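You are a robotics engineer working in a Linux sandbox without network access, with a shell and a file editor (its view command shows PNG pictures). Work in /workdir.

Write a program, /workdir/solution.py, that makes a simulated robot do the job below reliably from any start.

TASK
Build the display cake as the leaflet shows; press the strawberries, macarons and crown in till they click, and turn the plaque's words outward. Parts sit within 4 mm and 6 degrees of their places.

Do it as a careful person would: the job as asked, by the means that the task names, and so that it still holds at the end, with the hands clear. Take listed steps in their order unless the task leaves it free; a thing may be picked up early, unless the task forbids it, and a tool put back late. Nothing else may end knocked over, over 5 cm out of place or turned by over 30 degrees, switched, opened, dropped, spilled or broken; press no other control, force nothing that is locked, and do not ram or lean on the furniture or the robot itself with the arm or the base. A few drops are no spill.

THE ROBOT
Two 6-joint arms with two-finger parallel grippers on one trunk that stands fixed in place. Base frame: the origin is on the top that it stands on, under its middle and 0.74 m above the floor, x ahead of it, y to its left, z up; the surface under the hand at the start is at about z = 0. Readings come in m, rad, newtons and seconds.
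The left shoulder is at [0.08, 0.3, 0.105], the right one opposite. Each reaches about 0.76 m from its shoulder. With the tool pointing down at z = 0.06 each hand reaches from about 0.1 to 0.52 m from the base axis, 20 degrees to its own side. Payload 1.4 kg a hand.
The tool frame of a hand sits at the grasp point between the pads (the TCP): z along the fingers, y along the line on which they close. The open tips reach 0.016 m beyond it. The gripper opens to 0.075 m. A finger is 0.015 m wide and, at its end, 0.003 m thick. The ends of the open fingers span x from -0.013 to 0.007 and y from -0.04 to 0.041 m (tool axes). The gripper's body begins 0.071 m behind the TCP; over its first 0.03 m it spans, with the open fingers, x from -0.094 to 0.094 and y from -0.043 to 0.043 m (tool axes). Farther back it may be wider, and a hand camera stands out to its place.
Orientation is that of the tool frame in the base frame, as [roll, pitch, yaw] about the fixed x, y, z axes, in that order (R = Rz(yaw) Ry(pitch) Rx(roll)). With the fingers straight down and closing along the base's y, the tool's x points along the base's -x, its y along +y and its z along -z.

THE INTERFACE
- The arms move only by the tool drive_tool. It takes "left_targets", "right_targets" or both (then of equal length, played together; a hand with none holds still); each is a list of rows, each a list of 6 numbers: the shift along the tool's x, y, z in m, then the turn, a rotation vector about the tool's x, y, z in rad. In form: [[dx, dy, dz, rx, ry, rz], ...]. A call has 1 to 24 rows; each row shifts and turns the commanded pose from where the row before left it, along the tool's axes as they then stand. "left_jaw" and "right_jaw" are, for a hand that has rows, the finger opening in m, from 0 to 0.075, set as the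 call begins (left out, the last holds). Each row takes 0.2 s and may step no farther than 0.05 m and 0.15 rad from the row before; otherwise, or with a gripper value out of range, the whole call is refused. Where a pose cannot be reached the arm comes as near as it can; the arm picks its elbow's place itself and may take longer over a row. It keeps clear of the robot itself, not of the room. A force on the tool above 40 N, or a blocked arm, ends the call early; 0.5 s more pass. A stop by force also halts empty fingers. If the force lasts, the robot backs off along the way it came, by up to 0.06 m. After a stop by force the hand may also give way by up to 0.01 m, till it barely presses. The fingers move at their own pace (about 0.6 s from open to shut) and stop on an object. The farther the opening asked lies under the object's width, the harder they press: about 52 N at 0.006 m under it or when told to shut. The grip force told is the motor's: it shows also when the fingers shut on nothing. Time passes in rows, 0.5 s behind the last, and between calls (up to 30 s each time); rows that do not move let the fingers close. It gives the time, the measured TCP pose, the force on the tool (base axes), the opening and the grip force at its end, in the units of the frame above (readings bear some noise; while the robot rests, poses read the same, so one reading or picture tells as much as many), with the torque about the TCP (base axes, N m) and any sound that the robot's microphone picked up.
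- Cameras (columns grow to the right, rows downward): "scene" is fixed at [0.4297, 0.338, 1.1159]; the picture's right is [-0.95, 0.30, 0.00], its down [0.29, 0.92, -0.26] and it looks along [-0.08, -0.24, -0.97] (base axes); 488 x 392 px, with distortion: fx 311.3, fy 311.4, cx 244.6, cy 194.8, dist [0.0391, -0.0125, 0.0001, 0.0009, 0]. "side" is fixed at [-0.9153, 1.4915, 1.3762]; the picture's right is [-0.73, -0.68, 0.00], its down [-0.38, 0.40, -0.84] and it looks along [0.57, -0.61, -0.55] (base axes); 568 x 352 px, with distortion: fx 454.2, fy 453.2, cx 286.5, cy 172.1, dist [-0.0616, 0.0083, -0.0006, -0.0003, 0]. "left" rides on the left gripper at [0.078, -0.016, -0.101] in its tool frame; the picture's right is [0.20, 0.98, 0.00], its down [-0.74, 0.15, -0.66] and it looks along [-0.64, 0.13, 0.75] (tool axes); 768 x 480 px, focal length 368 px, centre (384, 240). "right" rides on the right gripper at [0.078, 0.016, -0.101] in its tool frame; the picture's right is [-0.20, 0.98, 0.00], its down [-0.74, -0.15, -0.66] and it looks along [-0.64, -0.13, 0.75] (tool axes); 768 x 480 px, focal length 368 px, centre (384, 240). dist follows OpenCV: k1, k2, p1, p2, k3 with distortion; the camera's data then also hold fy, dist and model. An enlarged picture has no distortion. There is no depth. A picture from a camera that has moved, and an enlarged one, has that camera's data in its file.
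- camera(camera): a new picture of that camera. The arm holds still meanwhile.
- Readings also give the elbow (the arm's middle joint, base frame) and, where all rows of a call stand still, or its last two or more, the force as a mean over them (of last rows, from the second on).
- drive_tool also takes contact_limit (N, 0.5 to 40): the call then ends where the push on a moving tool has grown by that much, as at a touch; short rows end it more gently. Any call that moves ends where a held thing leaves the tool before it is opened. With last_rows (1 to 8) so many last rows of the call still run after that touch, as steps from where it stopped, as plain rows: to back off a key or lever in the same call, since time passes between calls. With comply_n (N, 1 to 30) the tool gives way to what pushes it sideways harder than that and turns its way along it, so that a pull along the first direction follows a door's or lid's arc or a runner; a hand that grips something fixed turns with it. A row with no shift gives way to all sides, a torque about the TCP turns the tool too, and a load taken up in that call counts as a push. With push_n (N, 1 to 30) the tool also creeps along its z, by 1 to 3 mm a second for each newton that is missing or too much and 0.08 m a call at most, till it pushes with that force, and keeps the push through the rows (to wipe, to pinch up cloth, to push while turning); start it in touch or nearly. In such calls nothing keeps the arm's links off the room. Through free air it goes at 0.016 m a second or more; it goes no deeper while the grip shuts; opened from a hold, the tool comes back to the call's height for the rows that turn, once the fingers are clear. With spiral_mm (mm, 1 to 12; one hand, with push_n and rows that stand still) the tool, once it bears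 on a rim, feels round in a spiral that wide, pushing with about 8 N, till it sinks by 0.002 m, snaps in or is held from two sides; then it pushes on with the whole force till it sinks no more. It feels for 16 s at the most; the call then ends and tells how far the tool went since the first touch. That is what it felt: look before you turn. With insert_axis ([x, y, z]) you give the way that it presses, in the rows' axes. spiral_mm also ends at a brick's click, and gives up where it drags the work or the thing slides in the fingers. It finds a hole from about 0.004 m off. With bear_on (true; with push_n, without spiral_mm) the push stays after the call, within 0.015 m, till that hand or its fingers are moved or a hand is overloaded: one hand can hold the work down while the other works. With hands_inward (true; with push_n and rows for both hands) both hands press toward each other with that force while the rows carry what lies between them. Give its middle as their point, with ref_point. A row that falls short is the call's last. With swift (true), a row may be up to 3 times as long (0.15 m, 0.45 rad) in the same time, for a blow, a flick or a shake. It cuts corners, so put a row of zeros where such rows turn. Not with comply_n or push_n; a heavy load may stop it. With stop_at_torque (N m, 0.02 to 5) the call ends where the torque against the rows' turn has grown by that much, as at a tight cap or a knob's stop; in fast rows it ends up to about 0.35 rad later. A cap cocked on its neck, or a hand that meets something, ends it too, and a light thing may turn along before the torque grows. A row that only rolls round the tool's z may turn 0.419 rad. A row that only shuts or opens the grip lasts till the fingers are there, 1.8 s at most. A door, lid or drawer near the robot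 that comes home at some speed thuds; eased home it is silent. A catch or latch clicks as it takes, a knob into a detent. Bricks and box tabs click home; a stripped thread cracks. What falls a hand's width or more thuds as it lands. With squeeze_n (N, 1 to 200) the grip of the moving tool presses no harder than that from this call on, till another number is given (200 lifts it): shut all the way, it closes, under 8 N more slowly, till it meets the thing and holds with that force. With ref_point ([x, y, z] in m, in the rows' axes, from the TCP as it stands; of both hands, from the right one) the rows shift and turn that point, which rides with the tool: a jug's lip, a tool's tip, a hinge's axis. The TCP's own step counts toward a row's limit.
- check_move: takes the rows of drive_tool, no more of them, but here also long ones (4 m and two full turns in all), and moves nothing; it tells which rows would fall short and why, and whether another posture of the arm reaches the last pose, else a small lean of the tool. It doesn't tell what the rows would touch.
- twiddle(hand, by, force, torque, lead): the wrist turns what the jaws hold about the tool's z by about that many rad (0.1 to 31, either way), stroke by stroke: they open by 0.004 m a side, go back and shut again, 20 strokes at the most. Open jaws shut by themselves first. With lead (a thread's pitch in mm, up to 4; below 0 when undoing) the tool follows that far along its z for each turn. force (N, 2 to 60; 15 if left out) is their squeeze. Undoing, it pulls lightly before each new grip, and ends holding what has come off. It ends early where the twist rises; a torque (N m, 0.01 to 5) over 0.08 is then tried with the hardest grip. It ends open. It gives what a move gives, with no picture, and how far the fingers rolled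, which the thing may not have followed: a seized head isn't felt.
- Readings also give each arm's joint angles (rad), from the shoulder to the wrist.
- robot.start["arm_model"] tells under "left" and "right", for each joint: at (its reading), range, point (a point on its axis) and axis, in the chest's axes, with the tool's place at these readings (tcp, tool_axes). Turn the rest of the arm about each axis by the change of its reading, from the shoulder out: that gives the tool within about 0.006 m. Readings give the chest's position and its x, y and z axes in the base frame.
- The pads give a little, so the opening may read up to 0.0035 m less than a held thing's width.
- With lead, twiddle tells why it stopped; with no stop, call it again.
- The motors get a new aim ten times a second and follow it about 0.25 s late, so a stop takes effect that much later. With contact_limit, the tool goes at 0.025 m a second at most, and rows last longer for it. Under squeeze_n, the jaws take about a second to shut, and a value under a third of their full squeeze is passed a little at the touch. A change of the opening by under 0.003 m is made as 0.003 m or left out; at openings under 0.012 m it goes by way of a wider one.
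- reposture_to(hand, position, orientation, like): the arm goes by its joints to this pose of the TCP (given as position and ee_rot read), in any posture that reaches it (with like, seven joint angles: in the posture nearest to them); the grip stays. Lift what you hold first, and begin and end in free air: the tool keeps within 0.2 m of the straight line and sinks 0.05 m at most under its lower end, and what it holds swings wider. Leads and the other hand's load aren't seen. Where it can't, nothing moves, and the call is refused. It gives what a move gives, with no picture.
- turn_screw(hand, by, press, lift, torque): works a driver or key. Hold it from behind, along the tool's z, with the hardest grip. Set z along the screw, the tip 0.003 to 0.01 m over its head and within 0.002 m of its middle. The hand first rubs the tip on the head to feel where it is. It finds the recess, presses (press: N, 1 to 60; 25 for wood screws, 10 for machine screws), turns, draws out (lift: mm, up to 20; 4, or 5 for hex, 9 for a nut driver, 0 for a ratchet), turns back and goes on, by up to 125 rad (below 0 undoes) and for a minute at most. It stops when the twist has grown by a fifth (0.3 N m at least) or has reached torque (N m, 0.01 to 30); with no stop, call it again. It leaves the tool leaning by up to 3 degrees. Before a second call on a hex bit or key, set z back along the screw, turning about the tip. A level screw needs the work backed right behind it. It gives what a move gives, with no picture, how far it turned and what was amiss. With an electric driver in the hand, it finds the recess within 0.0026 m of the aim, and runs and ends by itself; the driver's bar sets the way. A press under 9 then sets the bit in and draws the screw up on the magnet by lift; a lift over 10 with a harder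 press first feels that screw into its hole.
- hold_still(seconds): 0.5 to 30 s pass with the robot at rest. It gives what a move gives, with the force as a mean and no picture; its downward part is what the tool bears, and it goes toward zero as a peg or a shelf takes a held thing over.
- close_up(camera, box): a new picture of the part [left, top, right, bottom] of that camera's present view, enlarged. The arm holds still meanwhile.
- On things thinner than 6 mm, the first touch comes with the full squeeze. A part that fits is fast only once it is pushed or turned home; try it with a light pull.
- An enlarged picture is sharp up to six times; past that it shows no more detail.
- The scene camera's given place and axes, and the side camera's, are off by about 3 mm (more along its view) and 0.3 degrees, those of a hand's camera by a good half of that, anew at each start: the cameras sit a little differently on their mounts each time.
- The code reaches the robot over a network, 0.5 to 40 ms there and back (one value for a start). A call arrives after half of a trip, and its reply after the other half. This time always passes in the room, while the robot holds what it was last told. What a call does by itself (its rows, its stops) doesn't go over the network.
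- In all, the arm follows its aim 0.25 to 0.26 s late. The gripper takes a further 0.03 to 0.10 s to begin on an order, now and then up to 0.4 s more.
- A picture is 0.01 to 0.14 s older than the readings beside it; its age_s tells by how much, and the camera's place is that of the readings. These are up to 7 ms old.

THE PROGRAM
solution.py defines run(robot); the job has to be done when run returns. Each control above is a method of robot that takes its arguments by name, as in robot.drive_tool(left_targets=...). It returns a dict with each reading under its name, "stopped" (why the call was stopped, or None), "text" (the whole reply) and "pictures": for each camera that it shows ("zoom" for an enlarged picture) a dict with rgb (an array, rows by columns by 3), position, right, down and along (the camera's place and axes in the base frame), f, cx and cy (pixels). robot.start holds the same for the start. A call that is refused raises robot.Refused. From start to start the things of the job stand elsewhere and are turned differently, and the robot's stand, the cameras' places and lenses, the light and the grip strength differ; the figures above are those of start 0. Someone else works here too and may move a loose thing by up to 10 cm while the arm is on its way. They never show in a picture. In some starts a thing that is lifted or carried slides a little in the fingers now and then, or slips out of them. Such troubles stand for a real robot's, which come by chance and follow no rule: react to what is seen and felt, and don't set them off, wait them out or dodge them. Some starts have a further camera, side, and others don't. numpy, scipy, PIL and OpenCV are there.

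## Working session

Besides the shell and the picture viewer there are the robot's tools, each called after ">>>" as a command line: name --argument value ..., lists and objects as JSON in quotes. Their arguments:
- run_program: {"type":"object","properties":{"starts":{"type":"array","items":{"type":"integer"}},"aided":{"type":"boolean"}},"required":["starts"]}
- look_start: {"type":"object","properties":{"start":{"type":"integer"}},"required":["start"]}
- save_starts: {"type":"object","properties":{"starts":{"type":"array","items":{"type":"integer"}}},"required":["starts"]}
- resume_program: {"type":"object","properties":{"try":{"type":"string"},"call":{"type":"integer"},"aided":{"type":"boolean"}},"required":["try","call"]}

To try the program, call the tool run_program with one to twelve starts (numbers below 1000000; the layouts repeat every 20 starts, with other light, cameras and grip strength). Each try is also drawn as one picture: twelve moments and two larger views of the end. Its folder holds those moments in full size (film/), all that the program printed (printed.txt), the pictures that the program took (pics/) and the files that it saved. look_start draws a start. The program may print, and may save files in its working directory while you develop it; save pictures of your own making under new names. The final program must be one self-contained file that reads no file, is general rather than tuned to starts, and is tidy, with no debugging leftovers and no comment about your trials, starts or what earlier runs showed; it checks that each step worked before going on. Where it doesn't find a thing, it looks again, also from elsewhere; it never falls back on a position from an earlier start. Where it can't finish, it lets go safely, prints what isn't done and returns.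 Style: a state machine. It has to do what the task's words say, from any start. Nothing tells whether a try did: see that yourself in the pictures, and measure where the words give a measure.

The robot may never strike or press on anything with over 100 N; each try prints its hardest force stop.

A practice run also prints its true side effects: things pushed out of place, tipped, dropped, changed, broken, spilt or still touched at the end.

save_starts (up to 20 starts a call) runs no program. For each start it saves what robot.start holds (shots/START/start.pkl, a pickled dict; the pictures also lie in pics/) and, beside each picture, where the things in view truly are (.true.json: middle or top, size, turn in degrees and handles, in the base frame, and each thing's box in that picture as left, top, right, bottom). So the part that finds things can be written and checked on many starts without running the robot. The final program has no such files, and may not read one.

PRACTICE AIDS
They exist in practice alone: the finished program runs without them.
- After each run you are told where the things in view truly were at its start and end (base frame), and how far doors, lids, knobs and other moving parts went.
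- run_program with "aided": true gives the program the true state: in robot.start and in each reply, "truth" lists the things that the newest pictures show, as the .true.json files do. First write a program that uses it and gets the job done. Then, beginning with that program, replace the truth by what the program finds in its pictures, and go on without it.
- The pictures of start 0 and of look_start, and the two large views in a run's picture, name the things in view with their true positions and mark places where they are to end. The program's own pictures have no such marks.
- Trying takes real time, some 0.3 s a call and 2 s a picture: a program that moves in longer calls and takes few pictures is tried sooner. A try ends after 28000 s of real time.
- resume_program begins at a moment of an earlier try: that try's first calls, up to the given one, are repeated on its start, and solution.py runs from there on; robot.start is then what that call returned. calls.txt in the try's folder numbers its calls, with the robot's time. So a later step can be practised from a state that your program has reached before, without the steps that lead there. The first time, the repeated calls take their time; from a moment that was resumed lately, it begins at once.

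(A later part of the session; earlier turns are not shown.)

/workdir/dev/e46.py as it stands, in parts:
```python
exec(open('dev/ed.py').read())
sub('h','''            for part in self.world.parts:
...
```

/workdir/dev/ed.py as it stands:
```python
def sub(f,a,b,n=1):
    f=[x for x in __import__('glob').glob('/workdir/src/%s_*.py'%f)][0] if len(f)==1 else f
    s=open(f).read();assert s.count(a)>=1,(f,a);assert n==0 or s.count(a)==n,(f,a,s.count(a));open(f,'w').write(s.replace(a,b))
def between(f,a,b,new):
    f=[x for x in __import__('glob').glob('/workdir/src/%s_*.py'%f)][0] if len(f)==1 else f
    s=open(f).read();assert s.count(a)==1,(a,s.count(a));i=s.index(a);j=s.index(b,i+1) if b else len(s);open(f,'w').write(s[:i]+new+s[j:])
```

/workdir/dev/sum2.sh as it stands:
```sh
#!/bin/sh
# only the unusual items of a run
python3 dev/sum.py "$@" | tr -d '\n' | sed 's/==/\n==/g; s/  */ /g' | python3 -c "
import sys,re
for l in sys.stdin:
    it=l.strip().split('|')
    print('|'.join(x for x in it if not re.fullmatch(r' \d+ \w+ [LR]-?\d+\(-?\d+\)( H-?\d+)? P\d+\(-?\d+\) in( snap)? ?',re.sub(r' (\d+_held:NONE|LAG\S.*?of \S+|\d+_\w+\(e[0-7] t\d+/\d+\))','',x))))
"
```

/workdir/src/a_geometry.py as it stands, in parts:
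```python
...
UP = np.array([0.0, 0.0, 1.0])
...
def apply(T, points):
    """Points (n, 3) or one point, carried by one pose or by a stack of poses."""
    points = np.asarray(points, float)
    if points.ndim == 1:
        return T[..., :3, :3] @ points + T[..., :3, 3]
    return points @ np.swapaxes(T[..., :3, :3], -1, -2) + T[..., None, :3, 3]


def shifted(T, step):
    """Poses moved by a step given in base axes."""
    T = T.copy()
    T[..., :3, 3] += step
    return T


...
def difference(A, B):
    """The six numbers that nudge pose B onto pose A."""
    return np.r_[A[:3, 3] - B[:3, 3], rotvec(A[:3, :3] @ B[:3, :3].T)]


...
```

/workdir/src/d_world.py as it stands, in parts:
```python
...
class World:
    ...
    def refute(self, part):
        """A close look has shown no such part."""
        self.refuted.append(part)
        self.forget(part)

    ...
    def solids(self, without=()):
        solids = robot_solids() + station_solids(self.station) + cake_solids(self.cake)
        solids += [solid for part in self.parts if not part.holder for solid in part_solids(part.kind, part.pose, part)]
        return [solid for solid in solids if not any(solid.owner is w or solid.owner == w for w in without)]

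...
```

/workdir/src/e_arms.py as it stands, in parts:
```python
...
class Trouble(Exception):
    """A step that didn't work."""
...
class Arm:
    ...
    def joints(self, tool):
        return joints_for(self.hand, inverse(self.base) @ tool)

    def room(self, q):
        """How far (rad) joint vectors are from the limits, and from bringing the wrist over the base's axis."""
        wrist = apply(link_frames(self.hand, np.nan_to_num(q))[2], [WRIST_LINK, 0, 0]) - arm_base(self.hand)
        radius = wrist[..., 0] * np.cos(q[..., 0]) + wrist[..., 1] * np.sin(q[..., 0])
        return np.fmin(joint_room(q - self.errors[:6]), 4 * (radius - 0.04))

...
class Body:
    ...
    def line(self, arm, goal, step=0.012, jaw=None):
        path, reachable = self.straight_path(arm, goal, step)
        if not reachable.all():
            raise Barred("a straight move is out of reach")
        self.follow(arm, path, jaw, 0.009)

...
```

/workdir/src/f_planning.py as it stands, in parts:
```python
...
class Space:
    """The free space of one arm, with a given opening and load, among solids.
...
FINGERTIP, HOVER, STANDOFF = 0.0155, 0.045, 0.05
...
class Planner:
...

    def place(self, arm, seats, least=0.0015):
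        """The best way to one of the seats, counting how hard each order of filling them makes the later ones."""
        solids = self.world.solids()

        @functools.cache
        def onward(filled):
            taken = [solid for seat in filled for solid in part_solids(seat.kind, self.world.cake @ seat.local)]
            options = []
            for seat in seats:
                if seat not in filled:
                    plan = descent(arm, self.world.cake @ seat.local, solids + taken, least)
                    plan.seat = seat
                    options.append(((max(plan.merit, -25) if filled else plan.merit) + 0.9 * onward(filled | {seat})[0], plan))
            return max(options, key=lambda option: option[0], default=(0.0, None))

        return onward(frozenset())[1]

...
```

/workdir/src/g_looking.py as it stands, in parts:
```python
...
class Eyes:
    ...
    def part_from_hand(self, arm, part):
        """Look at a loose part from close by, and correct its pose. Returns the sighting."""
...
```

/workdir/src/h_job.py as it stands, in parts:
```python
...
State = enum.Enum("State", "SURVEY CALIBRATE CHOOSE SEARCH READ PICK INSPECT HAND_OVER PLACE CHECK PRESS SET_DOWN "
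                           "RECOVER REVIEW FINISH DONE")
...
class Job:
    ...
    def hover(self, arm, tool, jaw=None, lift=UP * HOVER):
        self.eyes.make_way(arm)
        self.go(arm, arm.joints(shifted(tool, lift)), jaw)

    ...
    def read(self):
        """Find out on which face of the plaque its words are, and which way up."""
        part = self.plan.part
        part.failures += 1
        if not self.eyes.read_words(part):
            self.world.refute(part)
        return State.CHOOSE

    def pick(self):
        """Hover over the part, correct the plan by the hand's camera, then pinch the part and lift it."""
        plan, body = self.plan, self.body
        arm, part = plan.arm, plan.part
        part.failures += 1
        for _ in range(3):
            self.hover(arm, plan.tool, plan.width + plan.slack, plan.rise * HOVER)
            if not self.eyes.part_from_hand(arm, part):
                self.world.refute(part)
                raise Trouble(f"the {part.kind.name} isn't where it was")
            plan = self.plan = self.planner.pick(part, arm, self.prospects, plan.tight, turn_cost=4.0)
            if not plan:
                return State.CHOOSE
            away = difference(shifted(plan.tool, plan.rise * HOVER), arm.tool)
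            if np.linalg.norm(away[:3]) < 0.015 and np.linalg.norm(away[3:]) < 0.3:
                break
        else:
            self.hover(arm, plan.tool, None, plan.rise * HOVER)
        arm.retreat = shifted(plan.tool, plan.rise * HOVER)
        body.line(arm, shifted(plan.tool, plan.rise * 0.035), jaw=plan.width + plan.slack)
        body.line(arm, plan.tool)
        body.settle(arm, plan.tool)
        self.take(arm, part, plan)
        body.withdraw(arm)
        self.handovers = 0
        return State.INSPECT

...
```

View /workdir/view/a.png

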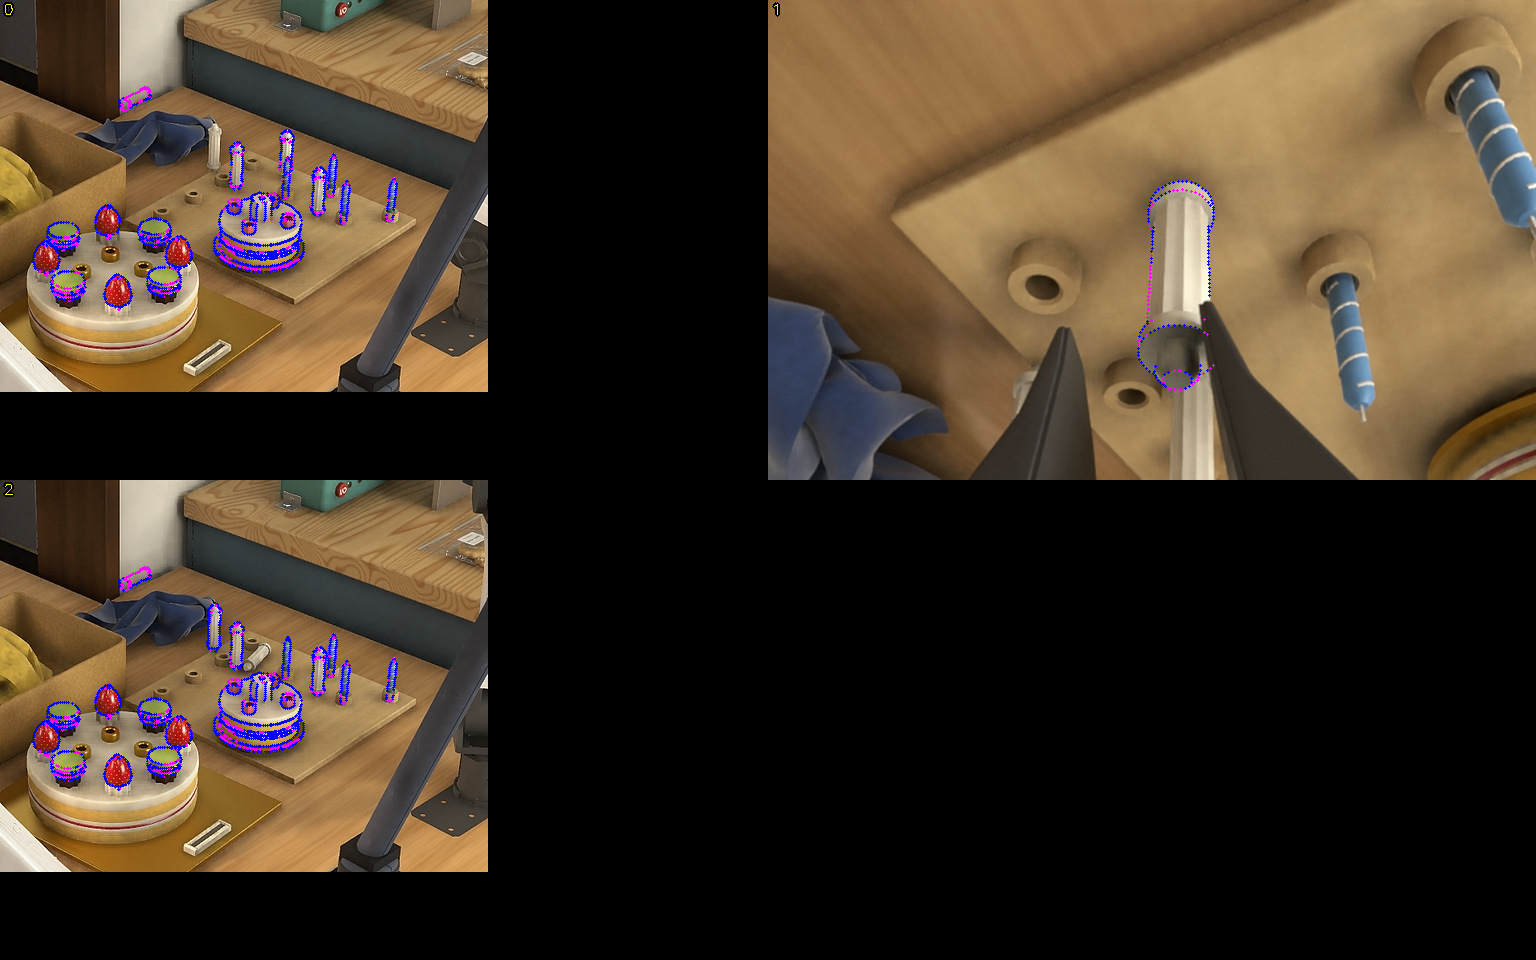

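```bash
cd /workdir && grep -n -A6 "^def shifted\|^def frame" src/a_geometry.py; cat > dev/e47.py <<'EOF'
exec(open('dev/ed.py').read())
sub('f','''    def place(self, arm, seats, least=0.0015):
''','''    def run_up(self, plan):
        """How far before a pick the hand should hover: with its fingertips clear above the part, where there is room."""
        top = apply(plan.part.pose, plan.part.kind.shape.points)[:, 2].max()
        ways = np.linspace(HOVER, max(HOVER, top + 0.018 - apply(plan.tool, FINGERTIP * UP)[2]), 5)
        q = plan.arm.joints(np.array([shifted(plan.tool, plan.rise * way) for way in ways]))
        gaps = Space(plan.arm, self.world.solids(), plan.width + plan.slack).gaps(q)
        return ways[np.logical_and.accumulate((gaps > 0.003) & (plan.arm.room(q) > 0.04))].max(initial=HOVER)

    def place(self, arm, seats, least=0.0015):
''')
between('h','''        for _ in range(3):
            self.hover(arm, plan.tool, plan.width + plan.slack, plan.rise * HOVER)''','''        body.line(arm, plan.tool)
''','''        way = self.planner.run_up(plan)
        for _ in range(3):
            self.hover(arm, plan.tool, plan.width + plan.slack, plan.rise * way)
            if not self.eyes.part_from_hand(arm, part):
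                self.world.refute(part)
                raise Trouble(f"the {part.kind.name} isn't where it was")
            plan = self.plan = self.planner.pick(part, arm, self.prospects, plan.tight, turn_cost=4.0)
            if not plan:
                return State.CHOOSE
            way = self.planner.run_up(plan)
            away = difference(shifted(plan.tool, plan.rise * way), arm.tool)
            if np.linalg.norm(away[:3]) < 0.015 and np.linalg.norm(away[3:]) < 0.3:
                break
        else:
            self.hover(arm, plan.tool, None, plan.rise * way)
        arm.retreat = shifted(plan.tool, plan.rise * way)
        body.line(arm, shifted(plan.tool, plan.rise * (way - 0.01)), jaw=plan.width + plan.slack)
''')
EOF
python3 dev/e47.py && awk 'length>130{print FILENAME": "FNR}' src/*.py; sed -n '/    def pick/,/    def inspect/p' src/h_job.py; grep -n "grips\|Kind(" src/b_shapes.py; dev/mk.sh
```

```text
42:def frame(R=np.eye(3), p=np.zeros(3)):
43-    R, p = np.asarray(R, float), np.asarray(p, float)
44-    T = np.zeros(np.broadcast_shapes(R.shape[:-2], p.shape[:-1]) + (4, 4))
45-    T[..., :3, :3], T[..., :3, 3], T[..., 3, 3] = R, p, 1
46-    return T
47-
48-
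--
62:def shifted(T, step):
63-    """Poses moved by a step given in base axes."""
64-    T = T.copy()
65-    T[..., :3, 3] += step
66-    return T
67-
68-
    def pick(self):
        """Hover over the part, correct the plan by the hand's camera, then pinch the part and lift it."""
        plan, body = self.plan, self.body
        arm, part = plan.arm, plan.part
        part.failures += 1
        way = self.planner.run_up(plan)
        for _ in range(3):
            self.hover(arm, plan.tool, plan.width + plan.slack, plan.rise * way)
            if not self.eyes.part_from_hand(arm, part):
                self.world.refute(part)
                raise Trouble(f"the {part.kind.name} isn't where it was")
            plan = self.plan = self.planner.pick(part, arm, self.prospects, plan.tight, turn_cost=4.0)
            if not plan:
                return State.CHOOSE
            way = self.planner.run_up(plan)
            away = difference(shifted(plan.tool, plan.rise * way), arm.tool)
            if np.linalg.norm(away[:3]) < 0.015 and np.linalg.norm(away[3:]) < 0.3:
                break
        else:
            self.hover(arm, plan.tool, None, plan.rise * way)
        arm.retreat = shifted(plan.tool, plan.rise * way)
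        body.line(arm, shifted(plan.tool, plan.rise * (way - 0.01)), jaw=plan.width + plan.slack)
        body.line(arm, plan.tool)
        body.settle(arm, plan.tool)
        self.take(arm, part, plan)
        body.withdraw(arm)
        self.handovers = 0
        return State.INSPECT

    def inspect(self):
166:    grips: (z, width, turn about its axis in degrees) of the ways in which the fingers may pinch it.
172:    def __init__(self, name, pieces, colour, drums, grips, rests, entry, count=4, period=0.0, spins=(0,), reversible=False,
176:        self.grips = np.array(grips) * [0.001, 0.001, np.pi / 180]
181:STRAWBERRY = Kind("strawberry", [peg(3, 9), (lathe([(9, 0), (13.5, 3), (15, 10), (13.8, 18), (9.7, 27.6), (4, 34)], 32), RED)],
183:MACARON = Kind("macaron", macaron_pieces(), GREEN, [(3, -9, 0), (19, 0, 21)], [(10.5, 38, 0)], (0, 38, 90, 157, 180), 9,
185:PILLAR = Kind("pillar", pillar_pieces(), WHITE, [(5, -8, 63), (7.5, 0, 55), (9, 0, 4), (9, 51, 55)],
187:TIER = Kind("tier", tier_pieces(), PINK, [(56, 0, 12), (50, 12, TIER_TOP), (13.5, TIER_TOP, KNOB_TOP)],
189:CROWN = Kind("crown", crown_pieces(), GOLD, [(3, -9, 0), (13, 0, 11), (15.5, 11, 23)], [(14, 31, 0)], (0, 48, 87, 180), 9,
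191:CANDLE = Kind("candle", [(lathe([(2.8, 0), (4, 1.8), (4, 54), (2, 57)], 24), BLUE), (drum(0.6, 57, 62, 6), WHITE)],
193:PLAQUE = Kind("plaque", plaque_pieces(), BROWN, [(28, 0, 40)],
```

>>> run_program --starts '[1016,9,1018,1001,1006,50]' --aided true

```text
start 1016: the program ran to its end; ended at 970 s after 1022 calls; force stops 0; side effects: none; picture: runs/031_start1016/film.png
truly, at the start (base frame, m): display cake middle [0.327, 0.028, 0.039], turned -84.0 degrees; cake pillar middle [0.513, -0.311, 0.046], turned -167.0 degrees; cake pillar middle [0.335, -0.318, 0.046], turned -147.0 degrees; cake pillar middle [0.456, -0.293, 0.046], turned -32.0 degrees; cake pillar middle [0.433, -0.367, 0.046], turned -65.0 degrees; upper tier middle [0.323, -0.193, 0.051], turned -116.0 degrees; model candle middle [0.397, -0.327, 0.039], turned -87.0 degrees; model candle middle [0.36, -0.376, 0.039], turned -87.0 degrees; model candle middle [0.302, -0.332, 0.039], turned -87.0 degrees; model candle middle [0.265, -0.382, 0.039], turned -87.0 degrees; greeting plaque middle [0.255, 0.354, 0.03], turned -87.0 degrees; model strawberry middle [0.165, 0.246, 0.013], turned -95.0 degrees; model macaron middle [0.418, 0.463, 0.013], turned 71.0 degrees; model strawberry middle [0.286, 0.491, 0.013], turned 70.0 degrees; model macaron middle [0.345, 0.195, 0.025], turned 110.0 degrees; model strawberry middle [0.295, 0.316, 0.024], turned 21.0 degrees
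truly, at the end (base frame, m): display cake middle [0.327, 0.028, 0.039], turned -84.0 degrees; cake pillar middle [0.376, 0.059, 0.104], turned -87.0 degrees; cake pillar middle [0.325, 0.054, 0.104], turned -115.0 degrees; cake pillar middle [0.381, 0.008, 0.104], turned -26.0 degrees; cake pillar middle [0.33, 0.003, 0.104], turned -70.0 degrees; upper tier middle [0.352, 0.031, 0.172], turned -84.0 degrees; model candle middle [0.375, 0.06, 0.213], turned 35.0 degrees; model candle middle [0.324, 0.054, 0.213], turned 31.0 degrees; model candle middle [0.33, 0.004, 0.213], turned 51.0 degrees; greeting plaque middle [0.212, 0.017, 0.028], turned -85.0 degrees; model strawberry middle [0.413, -0.018, 0.091], turned -67.0 degrees; model macaron middle [0.361, -0.046, 0.084], turned -81.0 degrees; model strawberry middle [0.402, 0.091, 0.091], turned 105.0 degrees; model macaron middle [0.346, 0.108, 0.084], turned 128.0 degrees; model strawberry middle [0.294, 0.08, 0.091], turned 166.0 degrees; model macaron middle [0.43, 0.039, 0.084], turned -28.0 degrees
pick: the pillar isn't where it was
The cake is built.

start 9: the program ran to its end; ended at 1267 s after 1333 calls; force stops 0; side effects: none; picture: runs/031_start9/film.png
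truly, at the start (base frame, m): display cake middle [0.306, -0.018, 0.039], turned -93.0 degrees; cake pillar middle [0.383, -0.193, 0.046], turned -48.0 degrees; cake pillar middle [0.353, -0.411, 0.046], turned -44.0 degrees; cake pillar middle [0.382, -0.352, 0.046], turned 122.0 degrees; cake pillar middle [0.276, -0.474, 0.009], turned -2.0 degrees; upper tier middle [0.26, -0.223, 0.051], turned -172.0 degrees; model candle middle [0.326, -0.353, 0.039], turned -93.0 degrees; model candle middle [0.283, -0.398, 0.039], turned -93.0 degrees; model candle middle [0.231, -0.349, 0.039], turned -93.0 degrees; model candle middle [0.189, -0.394, 0.039], turned -93.0 degrees; greeting plaque middle [0.259, 0.339, 0.03], turned -93.0 degrees; model strawberry middle [0.168, 0.3, 0.014], turned 74.0 degrees; model macaron middle [0.458, 0.407, 0.025], turned -145.0 degrees; model strawberry middle [0.316, 0.444, 0.013], turned -66.0 degrees; model macaron middle [0.372, 0.35, 0.025], turned -76.0 degrees; model strawberry middle [0.343, 0.286, 0.024], turned 150.0 degrees
truly, at the end (base frame, m): display cake middle [0.306, -0.018, 0.039], turned -93.0 degrees; cake pillar middle [0.358, 0.004, 0.104], turned 8.0 degrees; cake pillar middle [0.307, 0.007, 0.104], turned 154.0 degrees; cake pillar middle [0.305, -0.044, 0.104], turned -132.0 degrees; cake pillar middle [0.356, -0.047, 0.104], turned 75.0 degrees; upper tier middle [0.331, -0.019, 0.172], turned 178.0 degrees; model candle middle [0.358, 0.005, 0.213], turned -111.0 degrees; model candle middle [0.305, -0.043, 0.213], turned -96.0 degrees; model candle middle [0.307, 0.007, 0.213], turned -97.0 degrees; model candle middle [0.356, -0.045, 0.213], turned 36.0 degrees; greeting plaque middle [0.19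, -0.012, 0.028], turned -93.0 degrees; model strawberry middle [0.389, 0.032, 0.091], turned 159.0 degrees; model macaron middle [0.409, -0.024, 0.084], turned 122.0 degrees; model strawberry middle [0.28, 0.038, 0.091], turned -5.0 degrees; model macaron middle [0.255, -0.015, 0.084], turned -100.0 degrees; model strawberry middle [0.383, -0.077, 0.091], turned -29.0 degrees
pick: the right arm was stopped: stopped in row 5 (right hand): the held thing left the tool; the commanded pose is now the measured one
hand_over: the left hand has met something
place: the plaque doesn't go into its seat
recover: the left arm was stopped: stopped in row 3 (left hand): the held thing left the tool; the commanded pose is now the measured one
The cake is built.

start 1018: the program ran to its end; ended at 1126 s after 1147 calls; force stops 0; side effects: none; picture: runs/031_start1018/film.png
truly, at the start (base frame, m): display cake middle [0.365, -0.012, 0.039], turned -84.0 degrees; cake pillar middle [0.593, -0.319, 0.01], turned -70.0 degrees; cake pillar middle [0.492, -0.304, 0.046], turned 14.0 degrees; cake pillar middle [0.5, -0.477, 0.009], turned -164.0 degrees; cake pillar middle [0.461, -0.348, 0.046], turned 16.0 degrees; upper tier middle [0.351, -0.26, 0.051], turned -84.0 degrees; model candle middle [0.421, -0.356, 0.039], turned -84.0 degrees; model candle middle [0.386, -0.407, 0.039], turned -84.0 degrees; model candle middle [0.327, -0.366, 0.039], turned -84.0 degrees; model candle middle [0.292, -0.417, 0.039], turned -84.0 degrees; greeting plaque middle [0.25, 0.318, 0.03], turned -84.0 degrees; model strawberry middle [0.286, 0.272, 0.024], turned 107.0 degrees; model macaron middle [0.359, 0.396, 0.025], turned -165.0 degrees; model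 strawberry middle [0.174, 0.214, 0.013], turned -7.0 degrees; model macaron middle [0.426, 0.318, 0.027], turned -84.0 degrees; model strawberry middle [0.353, 0.247, 0.034], turned -84.0 degrees
truly, at the end (base frame, m): display cake middle [0.312, 0.001, 0.039], turned -84.0 degrees; cake pillar middle [0.365, -0.019, 0.104], turned -114.0 degrees; cake pillar middle [0.36, 0.032, 0.104], turned 101.0 degrees; cake pillar middle [0.309, 0.026, 0.104], turned -33.0 degrees; cake pillar middle [0.315, -0.024, 0.104], turned 115.0 degrees; upper tier middle [0.337, 0.005, 0.172], turned -84.0 degrees; model candle middle [0.365, -0.018, 0.213], turned -31.0 degrees; model candle middle [0.359, 0.033, 0.213], turned -36.0 degrees; model candle middle [0.306, 0.026, 0.213], turned -41.0 degrees; model candle middle [0.314, -0.023, 0.213], turned -31.0 degrees; greeting plaque middle [0.196, -0.011, 0.028], turned -84.0 degrees; model strawberry middle [0.289, -0.056, 0.091], turned 166.0 degrees; model macaron middle [0.261, -0.005, 0.084], turned 108.0 degrees; model strawberry middle [0.386, 0.064, 0.091], turned -35.0 degrees; model macaron middle [0.414, 0.012, 0.084], turned -73.0 degrees; model strawberry middle [0.278, 0.052, 0.091], turned -94.0 degrees
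calibrate: the left camera doesn't find the cake
The cake is built.

start 1001: the program ran to its end; ended at 1035 s after 1104 calls; force stops 0; side effects: none; picture: runs/031_start1001/film.png
truly, at the start (base frame, m): display cake middle [0.303, 0.026, 0.039], turned -86.0 degrees; cake pillar middle [0.446, -0.2, 0.046], turned -43.0 degrees; cake pillar middle [0.41, -0.407, 0.036], turned -113.0 degrees; cake pillar middle [0.351, -0.18, 0.046], turned 119.0 degrees; cake pillar middle [0.521, -0.374, 0.012], turned 112.0 degrees; upper tier middle [0.248, -0.232, 0.051], turned 42.0 degrees; model candle middle [0.349, -0.323, 0.039], turned -86.0 degrees; model candle middle [0.312, -0.372, 0.039], turned -86.0 degrees; model candle middle [0.254, -0.328, 0.039], turned -86.0 degrees; model candle middle [0.217, -0.378, 0.039], turned -86.0 degrees; greeting plaque middle [0.207, 0.358, 0.03], turned -86.0 degrees; model strawberry middle [0.243, 0.465, 0.013], turned -138.0 degrees; model macaron middle [0.392, 0.465, 0.015], turned -173.0 degrees; model strawberry middle [0.208, 0.466, 0.014], turned 31.0 degrees; model macaron middle [0.238, 0.189, 0.025], turned -23.0 degrees; model strawberry middle [0.277, 0.431, 0.024], turned 148.0 degrees
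truly, at the end (base frame, m): display cake middle [0.304, 0.026, 0.039], turned -86.0 degrees; cake pillar middle [0.306, 0.001, 0.104], turned -33.0 degrees; cake pillar middle [0.353, 0.055, 0.104], turned 42.0 degrees; cake pillar middle [0.357, 0.004, 0.104], turned 103.0 degrees; cake pillar middle [0.303, 0.051, 0.104], turned -75.0 degrees; upper tier middle [0.33, 0.029, 0.172], turned 4.0 degrees; model candle middle [0.357, 0.006, 0.213], turned -29.0 degrees; model candle middle [0.303, 0.052, 0.213], turned -43.0 degrees; model candle middle [0.354, 0.056, 0.213], turned -71.0 degrees; model candle middle [0.307, 0.002, 0.213], turned 39.0 degrees; greeting plaque middle [0.188, 0.018, 0.028], turned -86.0 degrees; model strawberry middle [0.271, 0.078, 0.091], turned 167.0 degrees; model macaron middle [0.406, 0.033, 0.084], turned 55.0 degrees; model strawberry middle [0.38, 0.085, 0.091], turned 172.0 degrees; model macaron middle [0.324, 0.104, 0.084], turned -70.0 degrees; model strawberry middle [0.279, -0.031, 0.091], turned 143.0 degrees
The cake is built.

start 1006: the program ran to its end; ended at 993 s after 1050 calls; force stops 0; side effects: none; picture: runs/031_start1006/film.png
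truly, at the start (base frame, m): display cake middle [0.364, -0.109, 0.039], turned -80.0 degrees; cake pillar middle [0.421, -0.238, 0.016], turned 176.0 degrees; cake pillar middle [0.503, -0.264, 0.046], turned 46.0 degrees; cake pillar middle [0.445, -0.528, 0.046], turned -82.0 degrees; cake pillar middle [0.443, -0.305, 0.046], turned -11.0 degrees; upper tier middle [0.34, -0.366, 0.051], turned -87.0 degrees; model candle middle [0.435, -0.459, 0.039], turned -83.0 degrees; model candle middle [0.4, -0.51, 0.039], turned -83.0 degrees; model candle middle [0.34, -0.47, 0.039], turned -83.0 degrees; model candle middle [0.306, -0.521, 0.039], turned -83.0 degrees; greeting plaque middle [0.254, 0.213, 0.03], turned -83.0 degrees; model strawberry middle [0.218, 0.319, 0.014], turned 172.0 degrees; model macaron middle [0.395, 0.273, 0.025], turned -169.0 degrees; model strawberry middle [0.18, 0.131, 0.013], turned 147.0 degrees; model macaron middle [0.387, 0.21, 0.025], turned -83.0 degrees; model strawberry middle [0.358, 0.143, 0.034], turned -83.0 degrees
truly, at the end (base frame, m): display cake middle [0.365, -0.109, 0.039], turned -80.0 degrees; cake pillar middle [0.411, -0.075, 0.104], turned -116.0 degrees; cake pillar middle [0.42, -0.126, 0.104], turned 58.0 degrees; cake pillar middle [0.36, -0.084, 0.104], turned -34.0 degrees; cake pillar middle [0.369, -0.135, 0.104], turned -10.0 degrees; upper tier middle [0.391, -0.105, 0.172], turned -80.0 degrees; model candle middle [0.42, -0.125, 0.213], turned -36.0 degrees; model candle middle [0.412, -0.075, 0.213], turned -26.0 degrees; model candle middle [0.362, -0.084, 0.213], turned -37.0 degrees; model candle middle [0.37, -0.134, 0.213], turned -48.0 degrees; greeting plaque middle [0.25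, -0.129, 0.028], turned -81.0 degrees; model strawberry middle [0.346, -0.168, 0.091], turned 95.0 degrees; model macaron middle [0.466, -0.091, 0.084], turned 162.0 degrees; model strawberry middle [0.453, -0.149, 0.091], turned -122.0 degrees; model macaron middle [0.403, -0.181, 0.084], turned 176.0 degrees; model strawberry middle [0.327, -0.06, 0.091], turned -21.0 degrees
The cake is built.

start 50: the program ran to its end; ended at 1143 s after 1153 calls; force stops 0; side effects: none; picture: runs/031_start50/film.png
truly, at the start (base frame, m): display cake middle [0.336, 0.051, 0.039], turned -91.0 degrees; cake pillar middle [0.356, -0.118, 0.018], turned -5.0 degrees; cake pillar middle [0.402, -0.323, 0.046], turned 144.0 degrees; cake pillar middle [0.373, -0.256, 0.046], turned -46.0 degrees; cake pillar middle [0.427, -0.393, 0.036], turned 90.0 degrees; upper tier middle [0.27, -0.173, 0.051], turned 85.0 degrees; model candle middle [0.352, -0.297, 0.039], turned -91.0 degrees; model candle middle [0.312, -0.343, 0.039], turned -91.0 degrees; model candle middle [0.257, -0.296, 0.039], turned -91.0 degrees; model candle middle [0.217, -0.342, 0.039], turned -91.0 degrees; greeting plaque middle [0.26, 0.392, 0.03], turned -91.0 degrees; model strawberry middle [0.321, 0.424, 0.023], turned -66.0 degrees; model macaron middle [0.416, 0.488, 0.015], turned 35.0 degrees; model strawberry middle [0.345, 0.337, 0.024], turned 60.0 degrees; model macaron middle [0.276, 0.217, 0.025], turned 112.0 degrees; model strawberry middle [0.352, 0.506, 0.013], turned -51.0 degrees
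truly, at the end (base frame, m): display cake middle [0.336, 0.051, 0.039], turned -91.0 degrees; cake pillar middle [0.388, 0.076, 0.104], turned -169.0 degrees; cake pillar middle [0.336, 0.026, 0.104], turned -110.0 degrees; cake pillar middle [0.387, 0.025, 0.104], turned -47.0 degrees; cake pillar middle [0.337, 0.077, 0.104], turned -143.0 degrees; upper tier middle [0.361, 0.051, 0.172], turned 89.0 degrees; model candle middle [0.387, 0.076, 0.213], turned -43.0 degrees; model candle middle [0.387, 0.025, 0.213], turned -36.0 degrees; model candle middle [0.337, 0.076, 0.213], turned -82.0 degrees; model candle middle [0.336, 0.026, 0.213], turned 20.0 degrees; greeting plaque middle [0.22, 0.052, 0.028], turned -91.0 degrees; model strawberry middle [0.307, -0.003, 0.091], turned 157.0 degrees; model macaron middle [0.361, -0.026, 0.084], turned 62.0 degrees; model strawberry middle [0.308, 0.106, 0.091], turned 132.0 degrees; model macaron middle [0.285, 0.052, 0.084], turned 91.0 degrees; model strawberry middle [0.416, -0.004, 0.091], turned 160.0 degrees
The cake is built.
```

```bash
cd /workdir && cp -r src src_v11; dev/sum2.sh 31 | cut -c1-1500; head -12 runs/031_start1018/story.txt | cut -c1-200; grep -B6 -A4 "isn't where" runs/031_start1016/story.txt | cut -c1-200
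```

```text
== runs/031_start9survey {'pillar': 1, 'tier': 1} | 705 pi92 R-80(-13) <>> stopped in row 5 (right hand): the held thing left the tool; the co> !! pick: the right arm was stopped: stopped in row 5 (right hand): the held thing left the tool; the commanded pose is now the measured one | 729 pi92 R80(-11) H30 LAG[ 0.3 -1.5 -7.2] of 9.0 LAG[ 6. 6.1 -10.8] of 9.0 !! hand_over: the left hand has met something H30 LAG[ 2.1 -0.1 -5.8] of 9.0 P11(-0) in | 1062 pl0 L10(-5) P18(-1) MISS 172_held:NONE MISS 174_held:NONE MISS MISS MISS MISS !! place: the plaque doesn't go into its seat <>> heard: thud | stopped in row 3 (left hand): the held thing left the> !! recover: the left arm was stopped: stopped in row 3 (left hand): the held thing left the tool; the commanded pose is now the measured one 181_chec:NONE | 1192 pl0 L30(-5) P18(-1) in DONE@1268 !! The cake is built.
== runs/031_start50survey {} | 305 st95 L80(-15) SET_DOWN@326 | 382 st108 L80(-17) SET_DOWN@400 | 905 ca0 R40(-1) P16(-1) MISS in | 989 ca0 R40(-3) P17(-4) 144_seat(sh0.59 n98) in | 1073 pl0 L-0(-5) P18(-2) in DONE@1144 !! The cake is built.
== runs/031_start1001survey {} | 828 ca0 R40(-1) P16(-1) MISS in | 905 ca0 R40(-3) P15(-4) MISS in | 987 pl0 L10(-5) P18(-1) in DONE@1035 !! The cake is built.
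== runs/031_start1006survey {} | 396 ma38 L30(-2) 041_look(e5 t25/0) SET_DOWN@409 | 637 pi87 R80(-7) H30 089_offe:NONE 090_held:NONE P8(-2) in | 926 pl0 L20(-5) P18(-1) in DONE@993 !! The cake is built.
== runs/031_start1016survey {'strawberry': 1, 'crown': 1} resurvey {'behind': True} {'strawberry': 1} | 265 st85 L70(-12) | 636 pi7 R30(-0) 093_look(e34 t83/0 NONE) !! pick: the pillar isn't where it was | 919 pl0 L10(-5) P18(-1) 165_held:NONE in DONE@970 !! The cake is built.
== runs/031_start1018survey {} !! calibrate: the left camera doesn't find the cake | 551 ma36 R20(-11) | 990 ca0 R40(-3) P17(-3) 147_seat(sh0.58 n76) in | 1028 pl0 L10(-5) P18(-1) MISS in DONE@1126 !! The cake is built.
[  10] survey {} cake [392.4  -5.9] tilts ca0 ca0 ca0 ca0 pl0 st3 st92 st106 st108 ma4 ma36 ma35 ma1 cr5 pi85 pi88 pi1 pi1
[  10] CALIBRATE
calibrate: the left camera doesn't find the cake
[  99] resurvey  {} cake [339.    7.2] tilts ca0 ca0 ca0 ca0 pl0 st3 st92 st106 st108 ma4 ma36 ma35 ma1 cr5 pi85 pi88 pi1 pi1
[  99] CALIBRATE
[ 148] calib left True [ -9.   4.  -7.   4.  41. -32.   3.   0.  -1.  -3. -12.  -0.  -1.   1.  -2.   0.   0.] [0.7 0.2 0.5 0.6 0.3 0.9] [203. 193. 174.]
[ 148] CALIBRATE
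[ 205] calib right True [  6.   2.  -6. -23. -12.  13.  -2.   2.  -1.  -6. -11.   0.  -0.  -1.   0.   0.   0.] [0.3 0.2 0.4 0.4 0.3 0.7] [245. 220. 190.]
[ 205] CALIBRATE
[ 205] PICK left strawberry tilt 3 at [354. 252.  32.] merit -1.7 angle 10 w 30 tool tilt 7 cpu 1.8
[ 219] d007_look_strawberry q0.76 sh0.91 moved [ 0.  -4.3  0.5] turned 2 TRUE err [-1.6 -2.5 -2. ] tilt 1/0
[ 222]    take w 28.5 F [ 0.6 -0.9  3.8] shift [ 0.1 -0.2 -0.6] sag [ 0.3 -0.2 -6.  -0.5 -3.  -0.9] lead [ 7.1  9.9 10.9 -9.6 -9.6  5.6]
[ 625] d091_held_pillar w16.5 q0.37 sh0.76 moved [-0.1  0.2  0.2] angle 30->30 side 0.0 TRUE err [-1.9 -0.9  0.2] tilt 0/0
[ 633]    bear 3N 0.8, 3N 0.4, -1N 0.7
[ 633]    lower True [ -0.1   0.    0.7   4.6  -6.8 -10. ]
[ 636] d092_check_pillar True q0.46 sh0.93 [  1.   0.   1.   3.  -0. -43.] nominal TRUE err [-1.3 -0.3 -0.5] tilt 0/0
[ 636] PICK right pillar tilt 7 at [ 526. -340.   34.] merit -0.7 angle 30 w 18 tool tilt 29 cpu 0.7
[ 641] d093_look_pillar NONE q-0.46 sh0.18 moved [ 12.6  21.8 -21.3] turned 79 TRUE err [ 29.4   2.7 -33.7] tilt 83/0
pick: the pillar isn't where it was
[ 641] REVIEW
[ 649] resurvey  {} cake [349.1  21.6] tilts ca0 ca0 ca0 ca0 pl0 cr1 pi1 pi84
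[ 649] PICK right pillar tilt 1 at [ 521. -335.   35.] merit -6.6 angle 30 w 18 tool tilt 29 cpu 1.3
[ 659] d097_look_pillar q0.82 sh0.97 moved [-13.7  12.8  11.9] turned 1 TRUE err [-1.9 -0.9  1.2] tilt 1/0
```

```bash
cd /workdir && awk '/READ/{f=1} f' runs/031_start9/story.txt | cut -c1-190 | head -64
```

```text
[1050] READ
[1062] d163_look_plaque q0.00 sh0.86 moved [-0.4 -2.5 -0.3] turned 0 TRUE err [-3.1 -1.4 -0.3] tilt 0/0
[1062] d164_words True
[1062] PICK left plaque tilt 0 at [253. 345.  30.] merit -5.2 angle 10 w 6 tool tilt 10 cpu 0.2
[1067] d165_look_plaque q-0.06 sh0.88 moved [ 2.  -0.   0.1] turned 0 TRUE err [-1.  -1.4 -0.2] tilt 0/0
[1072]    take w 5.0 F [0.1 0.4 0. ] shift [1.4 0.  1.5] sag [-3.1  7.9 -9.4  2.9 -5.2  0.3] lead [ -2.1  -7.6 -10.7   4.3   1.6  -2.8]
[1074] d166_held_plaque w5.0 q0.09 sh0.80 moved [ 0.6  0.4 -0.6] angle 10->10 side 0.1 TRUE err [-0.9 -1.   0.4] tilt 0/1
[1074] PLACE left seat 18 merit -1.4 angle 10 w 7 tool tilt 10 cpu 0.3
[1079] d167_seat sh 0.87 n 195 [ 1.2  0.3  0.3  0.8 -1.4 -4.4]
[1079] d168_held_plaque w5.0 q0.05 sh0.85 moved [ 3.4 -0.6  0.6] angle 10->10 side -0.7 TRUE err [-0.2  0.6  3.7] tilt 2/3
[1081] d169_seat sh 0.79 n 204 [ 1.1  0.3 -0.5  0.4 -1.2 -2.5]
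[1081] d170_held_plaque w5.0 q0.19 sh0.73 moved [-1.4 -0.2  0.1] angle 10->8 side -1.1 TRUE err [-0.3 -0.8  4.2] tilt 2/2
[1091]    bear 7N 5.2, 8N 4.7, 6N 5.2
[1091]    lower False [  0.   -0.6   5.2 -28.   -3.7   0.1]
[1093] d171_seat sh 0.83 n 202 [ 1.6 -0.  -0.2 -0.4 -2.5 -3.3]
[1093] d172_held_plaque w5.0 NONE q0.13 sh0.56 moved [-0.4  0.1 -0.2] angle 8->8 side -1.1 TRUE err [ 0.4 -1.6  3.3] tilt 0/4
[1105]    bear 6N 4.8, 10N 4.9, 8N 4.9
[1105]    lower False [ -0.6  -0.5   4.9 -26.4  -3.9  -1.9]
[1107] d173_seat sh 0.84 n 200 [ 1.5  0.3 -0.2 -0.4 -2.6 -4.9]
[1107] d174_held_plaque w5.0 NONE q0.10 sh0.67 moved [ 2.   0.2 -0.2] angle 8->11 side -0.6 TRUE err [-0.3  0.8  3.7] tilt 3/4
[1120]    bear 11N 13.4, 11N 12.9, 10N 12.9
[1120]    lower False [  0.7  -3.8  12.9 -49.   -8.4   2. ]
[1122] d175_seat sh 0.88 n 196 [ 1.6 -0.  -0.5 -0.4 -2.5 -2.8]
[1122] d176_held_plaque w5.0 q0.08 sh0.82 moved [ 1.9 -0.6 -0.3] angle 8->11 side 0.7 TRUE err [-0.8  1.3  3.5] tilt 3/4
[1136]    bear 5N 3.9, 8N 3.9, 5N 3.9
[1136]    lower False [  0.5   1.2   3.9 -16.   -7.3  -9.9]
[1137] d177_seat sh 0.82 n 199 [ 2.3  0.5 -0.6  1.1 -2.5  0.7]
[1137] d178_held_plaque w5.0 q0.16 sh0.80 moved [0.4 0.9 0.1] angle 11->11 side -0.3 TRUE err [0.3 1.1 3.6] tilt 2/2
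[1150]    bear 9N 13.0, 11N 12.5, 9N 13.0
[1150]    lower False [  1.   -3.8  13.  -48.3 -12.8   3.7]
[1151] d179_seat sh 0.84 n 194 [ 1.7  0.2 -0.4  0.  -3.2 -4.5]
[1151] d180_held_plaque w5.0 q0.15 sh0.82 moved [-1.5  0.1  3.5] angle 11->11 side 0.1 TRUE err [ 0.4 -0.9 -0.3] tilt 0/1
[1164]    bear 9N 9.8, 11N 9.8, 9N 9.8
[1164]    lower False [  0.3  -3.8   9.8 -42.9  -6.   -0.4]
place: the plaque doesn't go into its seat
[1178]    >> heard: thud | stopped in row 3 (left hand): the held thing left the tool; the commanded pose is now the measured one
recover: the left arm was stopped: stopped in row 3 (left hand): the held thing left the tool; the commanded pose is now the measured one
[1180] REVIEW
[1184] d181_check_plaque False NONE q-0.27 sh0.18 [  -1.   -3.    4. -165.    9.    0.] nominal TRUE err [-156.7 -368.9   -2. ] tilt 0/0
[1184] resurvey  {} cake [328.5 -11.7] tilts pl0
[1184] READ
[1192] d185_look_plaque q0.40 sh1.00 moved [ 0.5 -2.3  0.5] turned 0 TRUE err [-1.1  0.1  0.5] tilt 0/0
[1192] d186_words True
[1192] PICK left plaque tilt 0 at [342. 365.  30.] merit -5.4 angle 30 w 6 tool tilt 30 cpu 0.1
[1197] d187_look_plaque q0.02 sh0.74 moved [ 0.3 -0.3 -0. ] turned 0 TRUE err [-0.8 -0.2  0.5] tilt 0/0
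[1202]    take w 5.0 F [1.2 1.  1.6] shift [ 0.1 -0.4 -0. ] sag [ -2.8   2.8 -14.1   5.   -4.5  -4.8] lead [-0.3  7.6  8.4 -9.  -4.7 -4.3]
[1204] d188_held_plaque w5.0 q0.13 sh0.83 moved [-0.9  0.2  0.3] angle 30->30 side -0.1 TRUE err [-0.3 -0.8  0.2] tilt 0/0
[1204] PLACE left seat 18 merit -1.8 angle 30 w 7 tool tilt 30 cpu 0.3
[1210] d189_seat sh 0.75 n 195 [ 1.3  0.2  0.1  2.3 -1.   0.1]
[1210] d190_held_plaque w5.0 q0.16 sh0.90 moved [ 2.7 -0.4  1.3] angle 30->30 side -0.1 TRUE err [-0.  -0.1  0.9] tilt 0/1
[1211] d191_seat sh 0.73 n 205 [ 1.1  0.2  0.   1.4 -0.5  0.4]
[1211] d192_held_plaque w5.0 q0.24 sh0.75 moved [-0.4  0.3 -0.1] angle 30->30 side -0.0 TRUE err [0.5 0.4 1.2] tilt 1/1
[1224]    bear 5N 1.0, 8N 0.9, 5N 1.0
[1224]    lower True [ 0.2  0.4  1.  -7.6  0.1 -0.6]
[1247] d193_check_plaque True q0.34 sh1.00 [-0. -1. -0.  1.  2. 10.] nominal TRUE err [-1.1  0.2  0. ] tilt 0/0
[1247] REVIEW
[1255] resurvey  {} cake [328.4 -11.7] tilts 
[1260] d197_check_pillar True q-0.12 sh0.86 [  0.  -0.   0.  -8.   6. -85.] nominal TRUE err [-0.9  0.9 -0.5] tilt 0/0
[1260] FINISH
[1268] DONE
The cake is built.
```

```bash
cd /workdir && python3 dev/show.py -c 3 -s 0.65 31_9:166 168 170 174 178 180; cat dev/t55.py; sed -n '/^def plaque_pieces/,/^class Kind/p' src/b_shapes.py; sed -n '/^PLAQUE/,+3p' src/b_shapes.py
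```

```text
# in-hand benchmark: old result vs new vs prior
exec(open('dev/lib.py').read())
np.set_printoptions(precision=1)
from multiprocessing import Pool
def tl(T): return np.degrees(angle_between(T[:3,2],UP))
def job(run):
    r,s=run.split('_');d1=D(run,1);ck=[t for t in d1['truth'] if 'display' in t['name']][0];C=d1['bodies'][0][1]@inverse(true_cake([ck]));out=[];prev=None;cnt=0
    for f in sorted(glob.glob('runs/%03d_start%s/d*_*.pkl'%(int(r),s))):
        if 'look' in f or 'offered' in f: prev=f;cnt=0;hold=None
        if 'held' not in f or not any(k in f for k in KS): continue
        cnt+=1
        if cnt>6: continue
        d=load(f);k=d['kind'];T=d['extra']['tool']
        if hold is None:
            hold=d['extra']['prior']
            if 'look' in prev: hold=gripped(k,inverse(shifted(T,-UP*HOVER))@load(prev)['pose'])
        t0=time.process_time()
        s=held_sighting(d['view'],k,hold,[(a,inverse(T)@b) for a,b in d['bodies']],-T[2,:3]);t0=time.process_time()-t0
        prior=hold;hold=s.pose if s else hold
        L=[t for t in d['truth'] if k.name in t['name']];cen=lambda P:apply(T@P,k.shape.centre-0.0025*UP*(k is CANDLE))
        t=min(L,key=lambda t:np.linalg.norm(apply(C,t['centre'])-cen(hold))) if L else None
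        if t is not None and np.linalg.norm(apply(C,t['centre'])-cen(hold))>.03: t=None
        def err(P):
            if t is None: return np.nan,np.nan
            a=tl(T@P);return np.linalg.norm(cen(P)-apply(C,t['centre']))*1000,min(abs(a-t['tilt']),abs(180-a-t['tilt']) if k is PILLAR else 999)
        out.append((run,f.split('/')[-1][1:4],k.name,cnt,bool(s),s.share,s.quality,err(prior),err(d['pose']),err(hold),np.degrees([hold_angle(P) for P in(prior,d['pose'],s.pose)]),1000*np.linalg.norm(cen(s.pose)-cen(prior)),t0))
    return out
KS=sys.argv[1].split(',') if sys.argv[1]!='all' else [k.name for k in KINDS]
R=sum(Pool(2).map(job,sys.argv[2:]),[])
for k in KINDS:
    X=[r for r in R if r[2]==k.name]
    if not X: continue
    print(k.name,len(X),'none',sum(not r[4] for r in X),'share %.2f'%np.mean([r[5] for r in X]),'mean err prior/old/new',*[np.nanmean([r[i] for r in X],0) if k is not CROWN else '' for i in(7,8,9)],'cpu %.1f'%np.mean([r[-1] for r in X]))
    for r in X:
        if r[9][0]>5 or r[9][1]>5.5 or r[11]>6 or k is CROWN or (not r[4] and k not in(PILLAR,PLAQUE)): print('   ',r[0],r[1],r[3],r[4],'sh%.2f q%.2f'%r[5:7],np.array(r[7]),np.array(r[8]),np.array(r[9]),r[10].round(),'moved %.1f'%r[11])
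def plaque_pieces():
    halves = [3, 28, 20] - 0.7 * (1 - np.eye(3))
    return [(np.vstack([block((-x, x), (-y, y), (20 - z, 20 + z)) for x, y, z in halves]), BROWN)]


class Kind:
PLAQUE = Kind("plaque", plaque_pieces(), BROWN, [(28, 0, 40)],
              [(28, 6, 90), (28, 6, 270), (10, 6, 90), (10, 6, 270), (28, 56, 0), (28, 56, 180)], (0, -25, 25, 90), 9,
              count=1, period=np.pi)
KINDS = (STRAWBERRY, MACARON, PILLAR, TIER, CROWN, CANDLE, PLAQUE)
```

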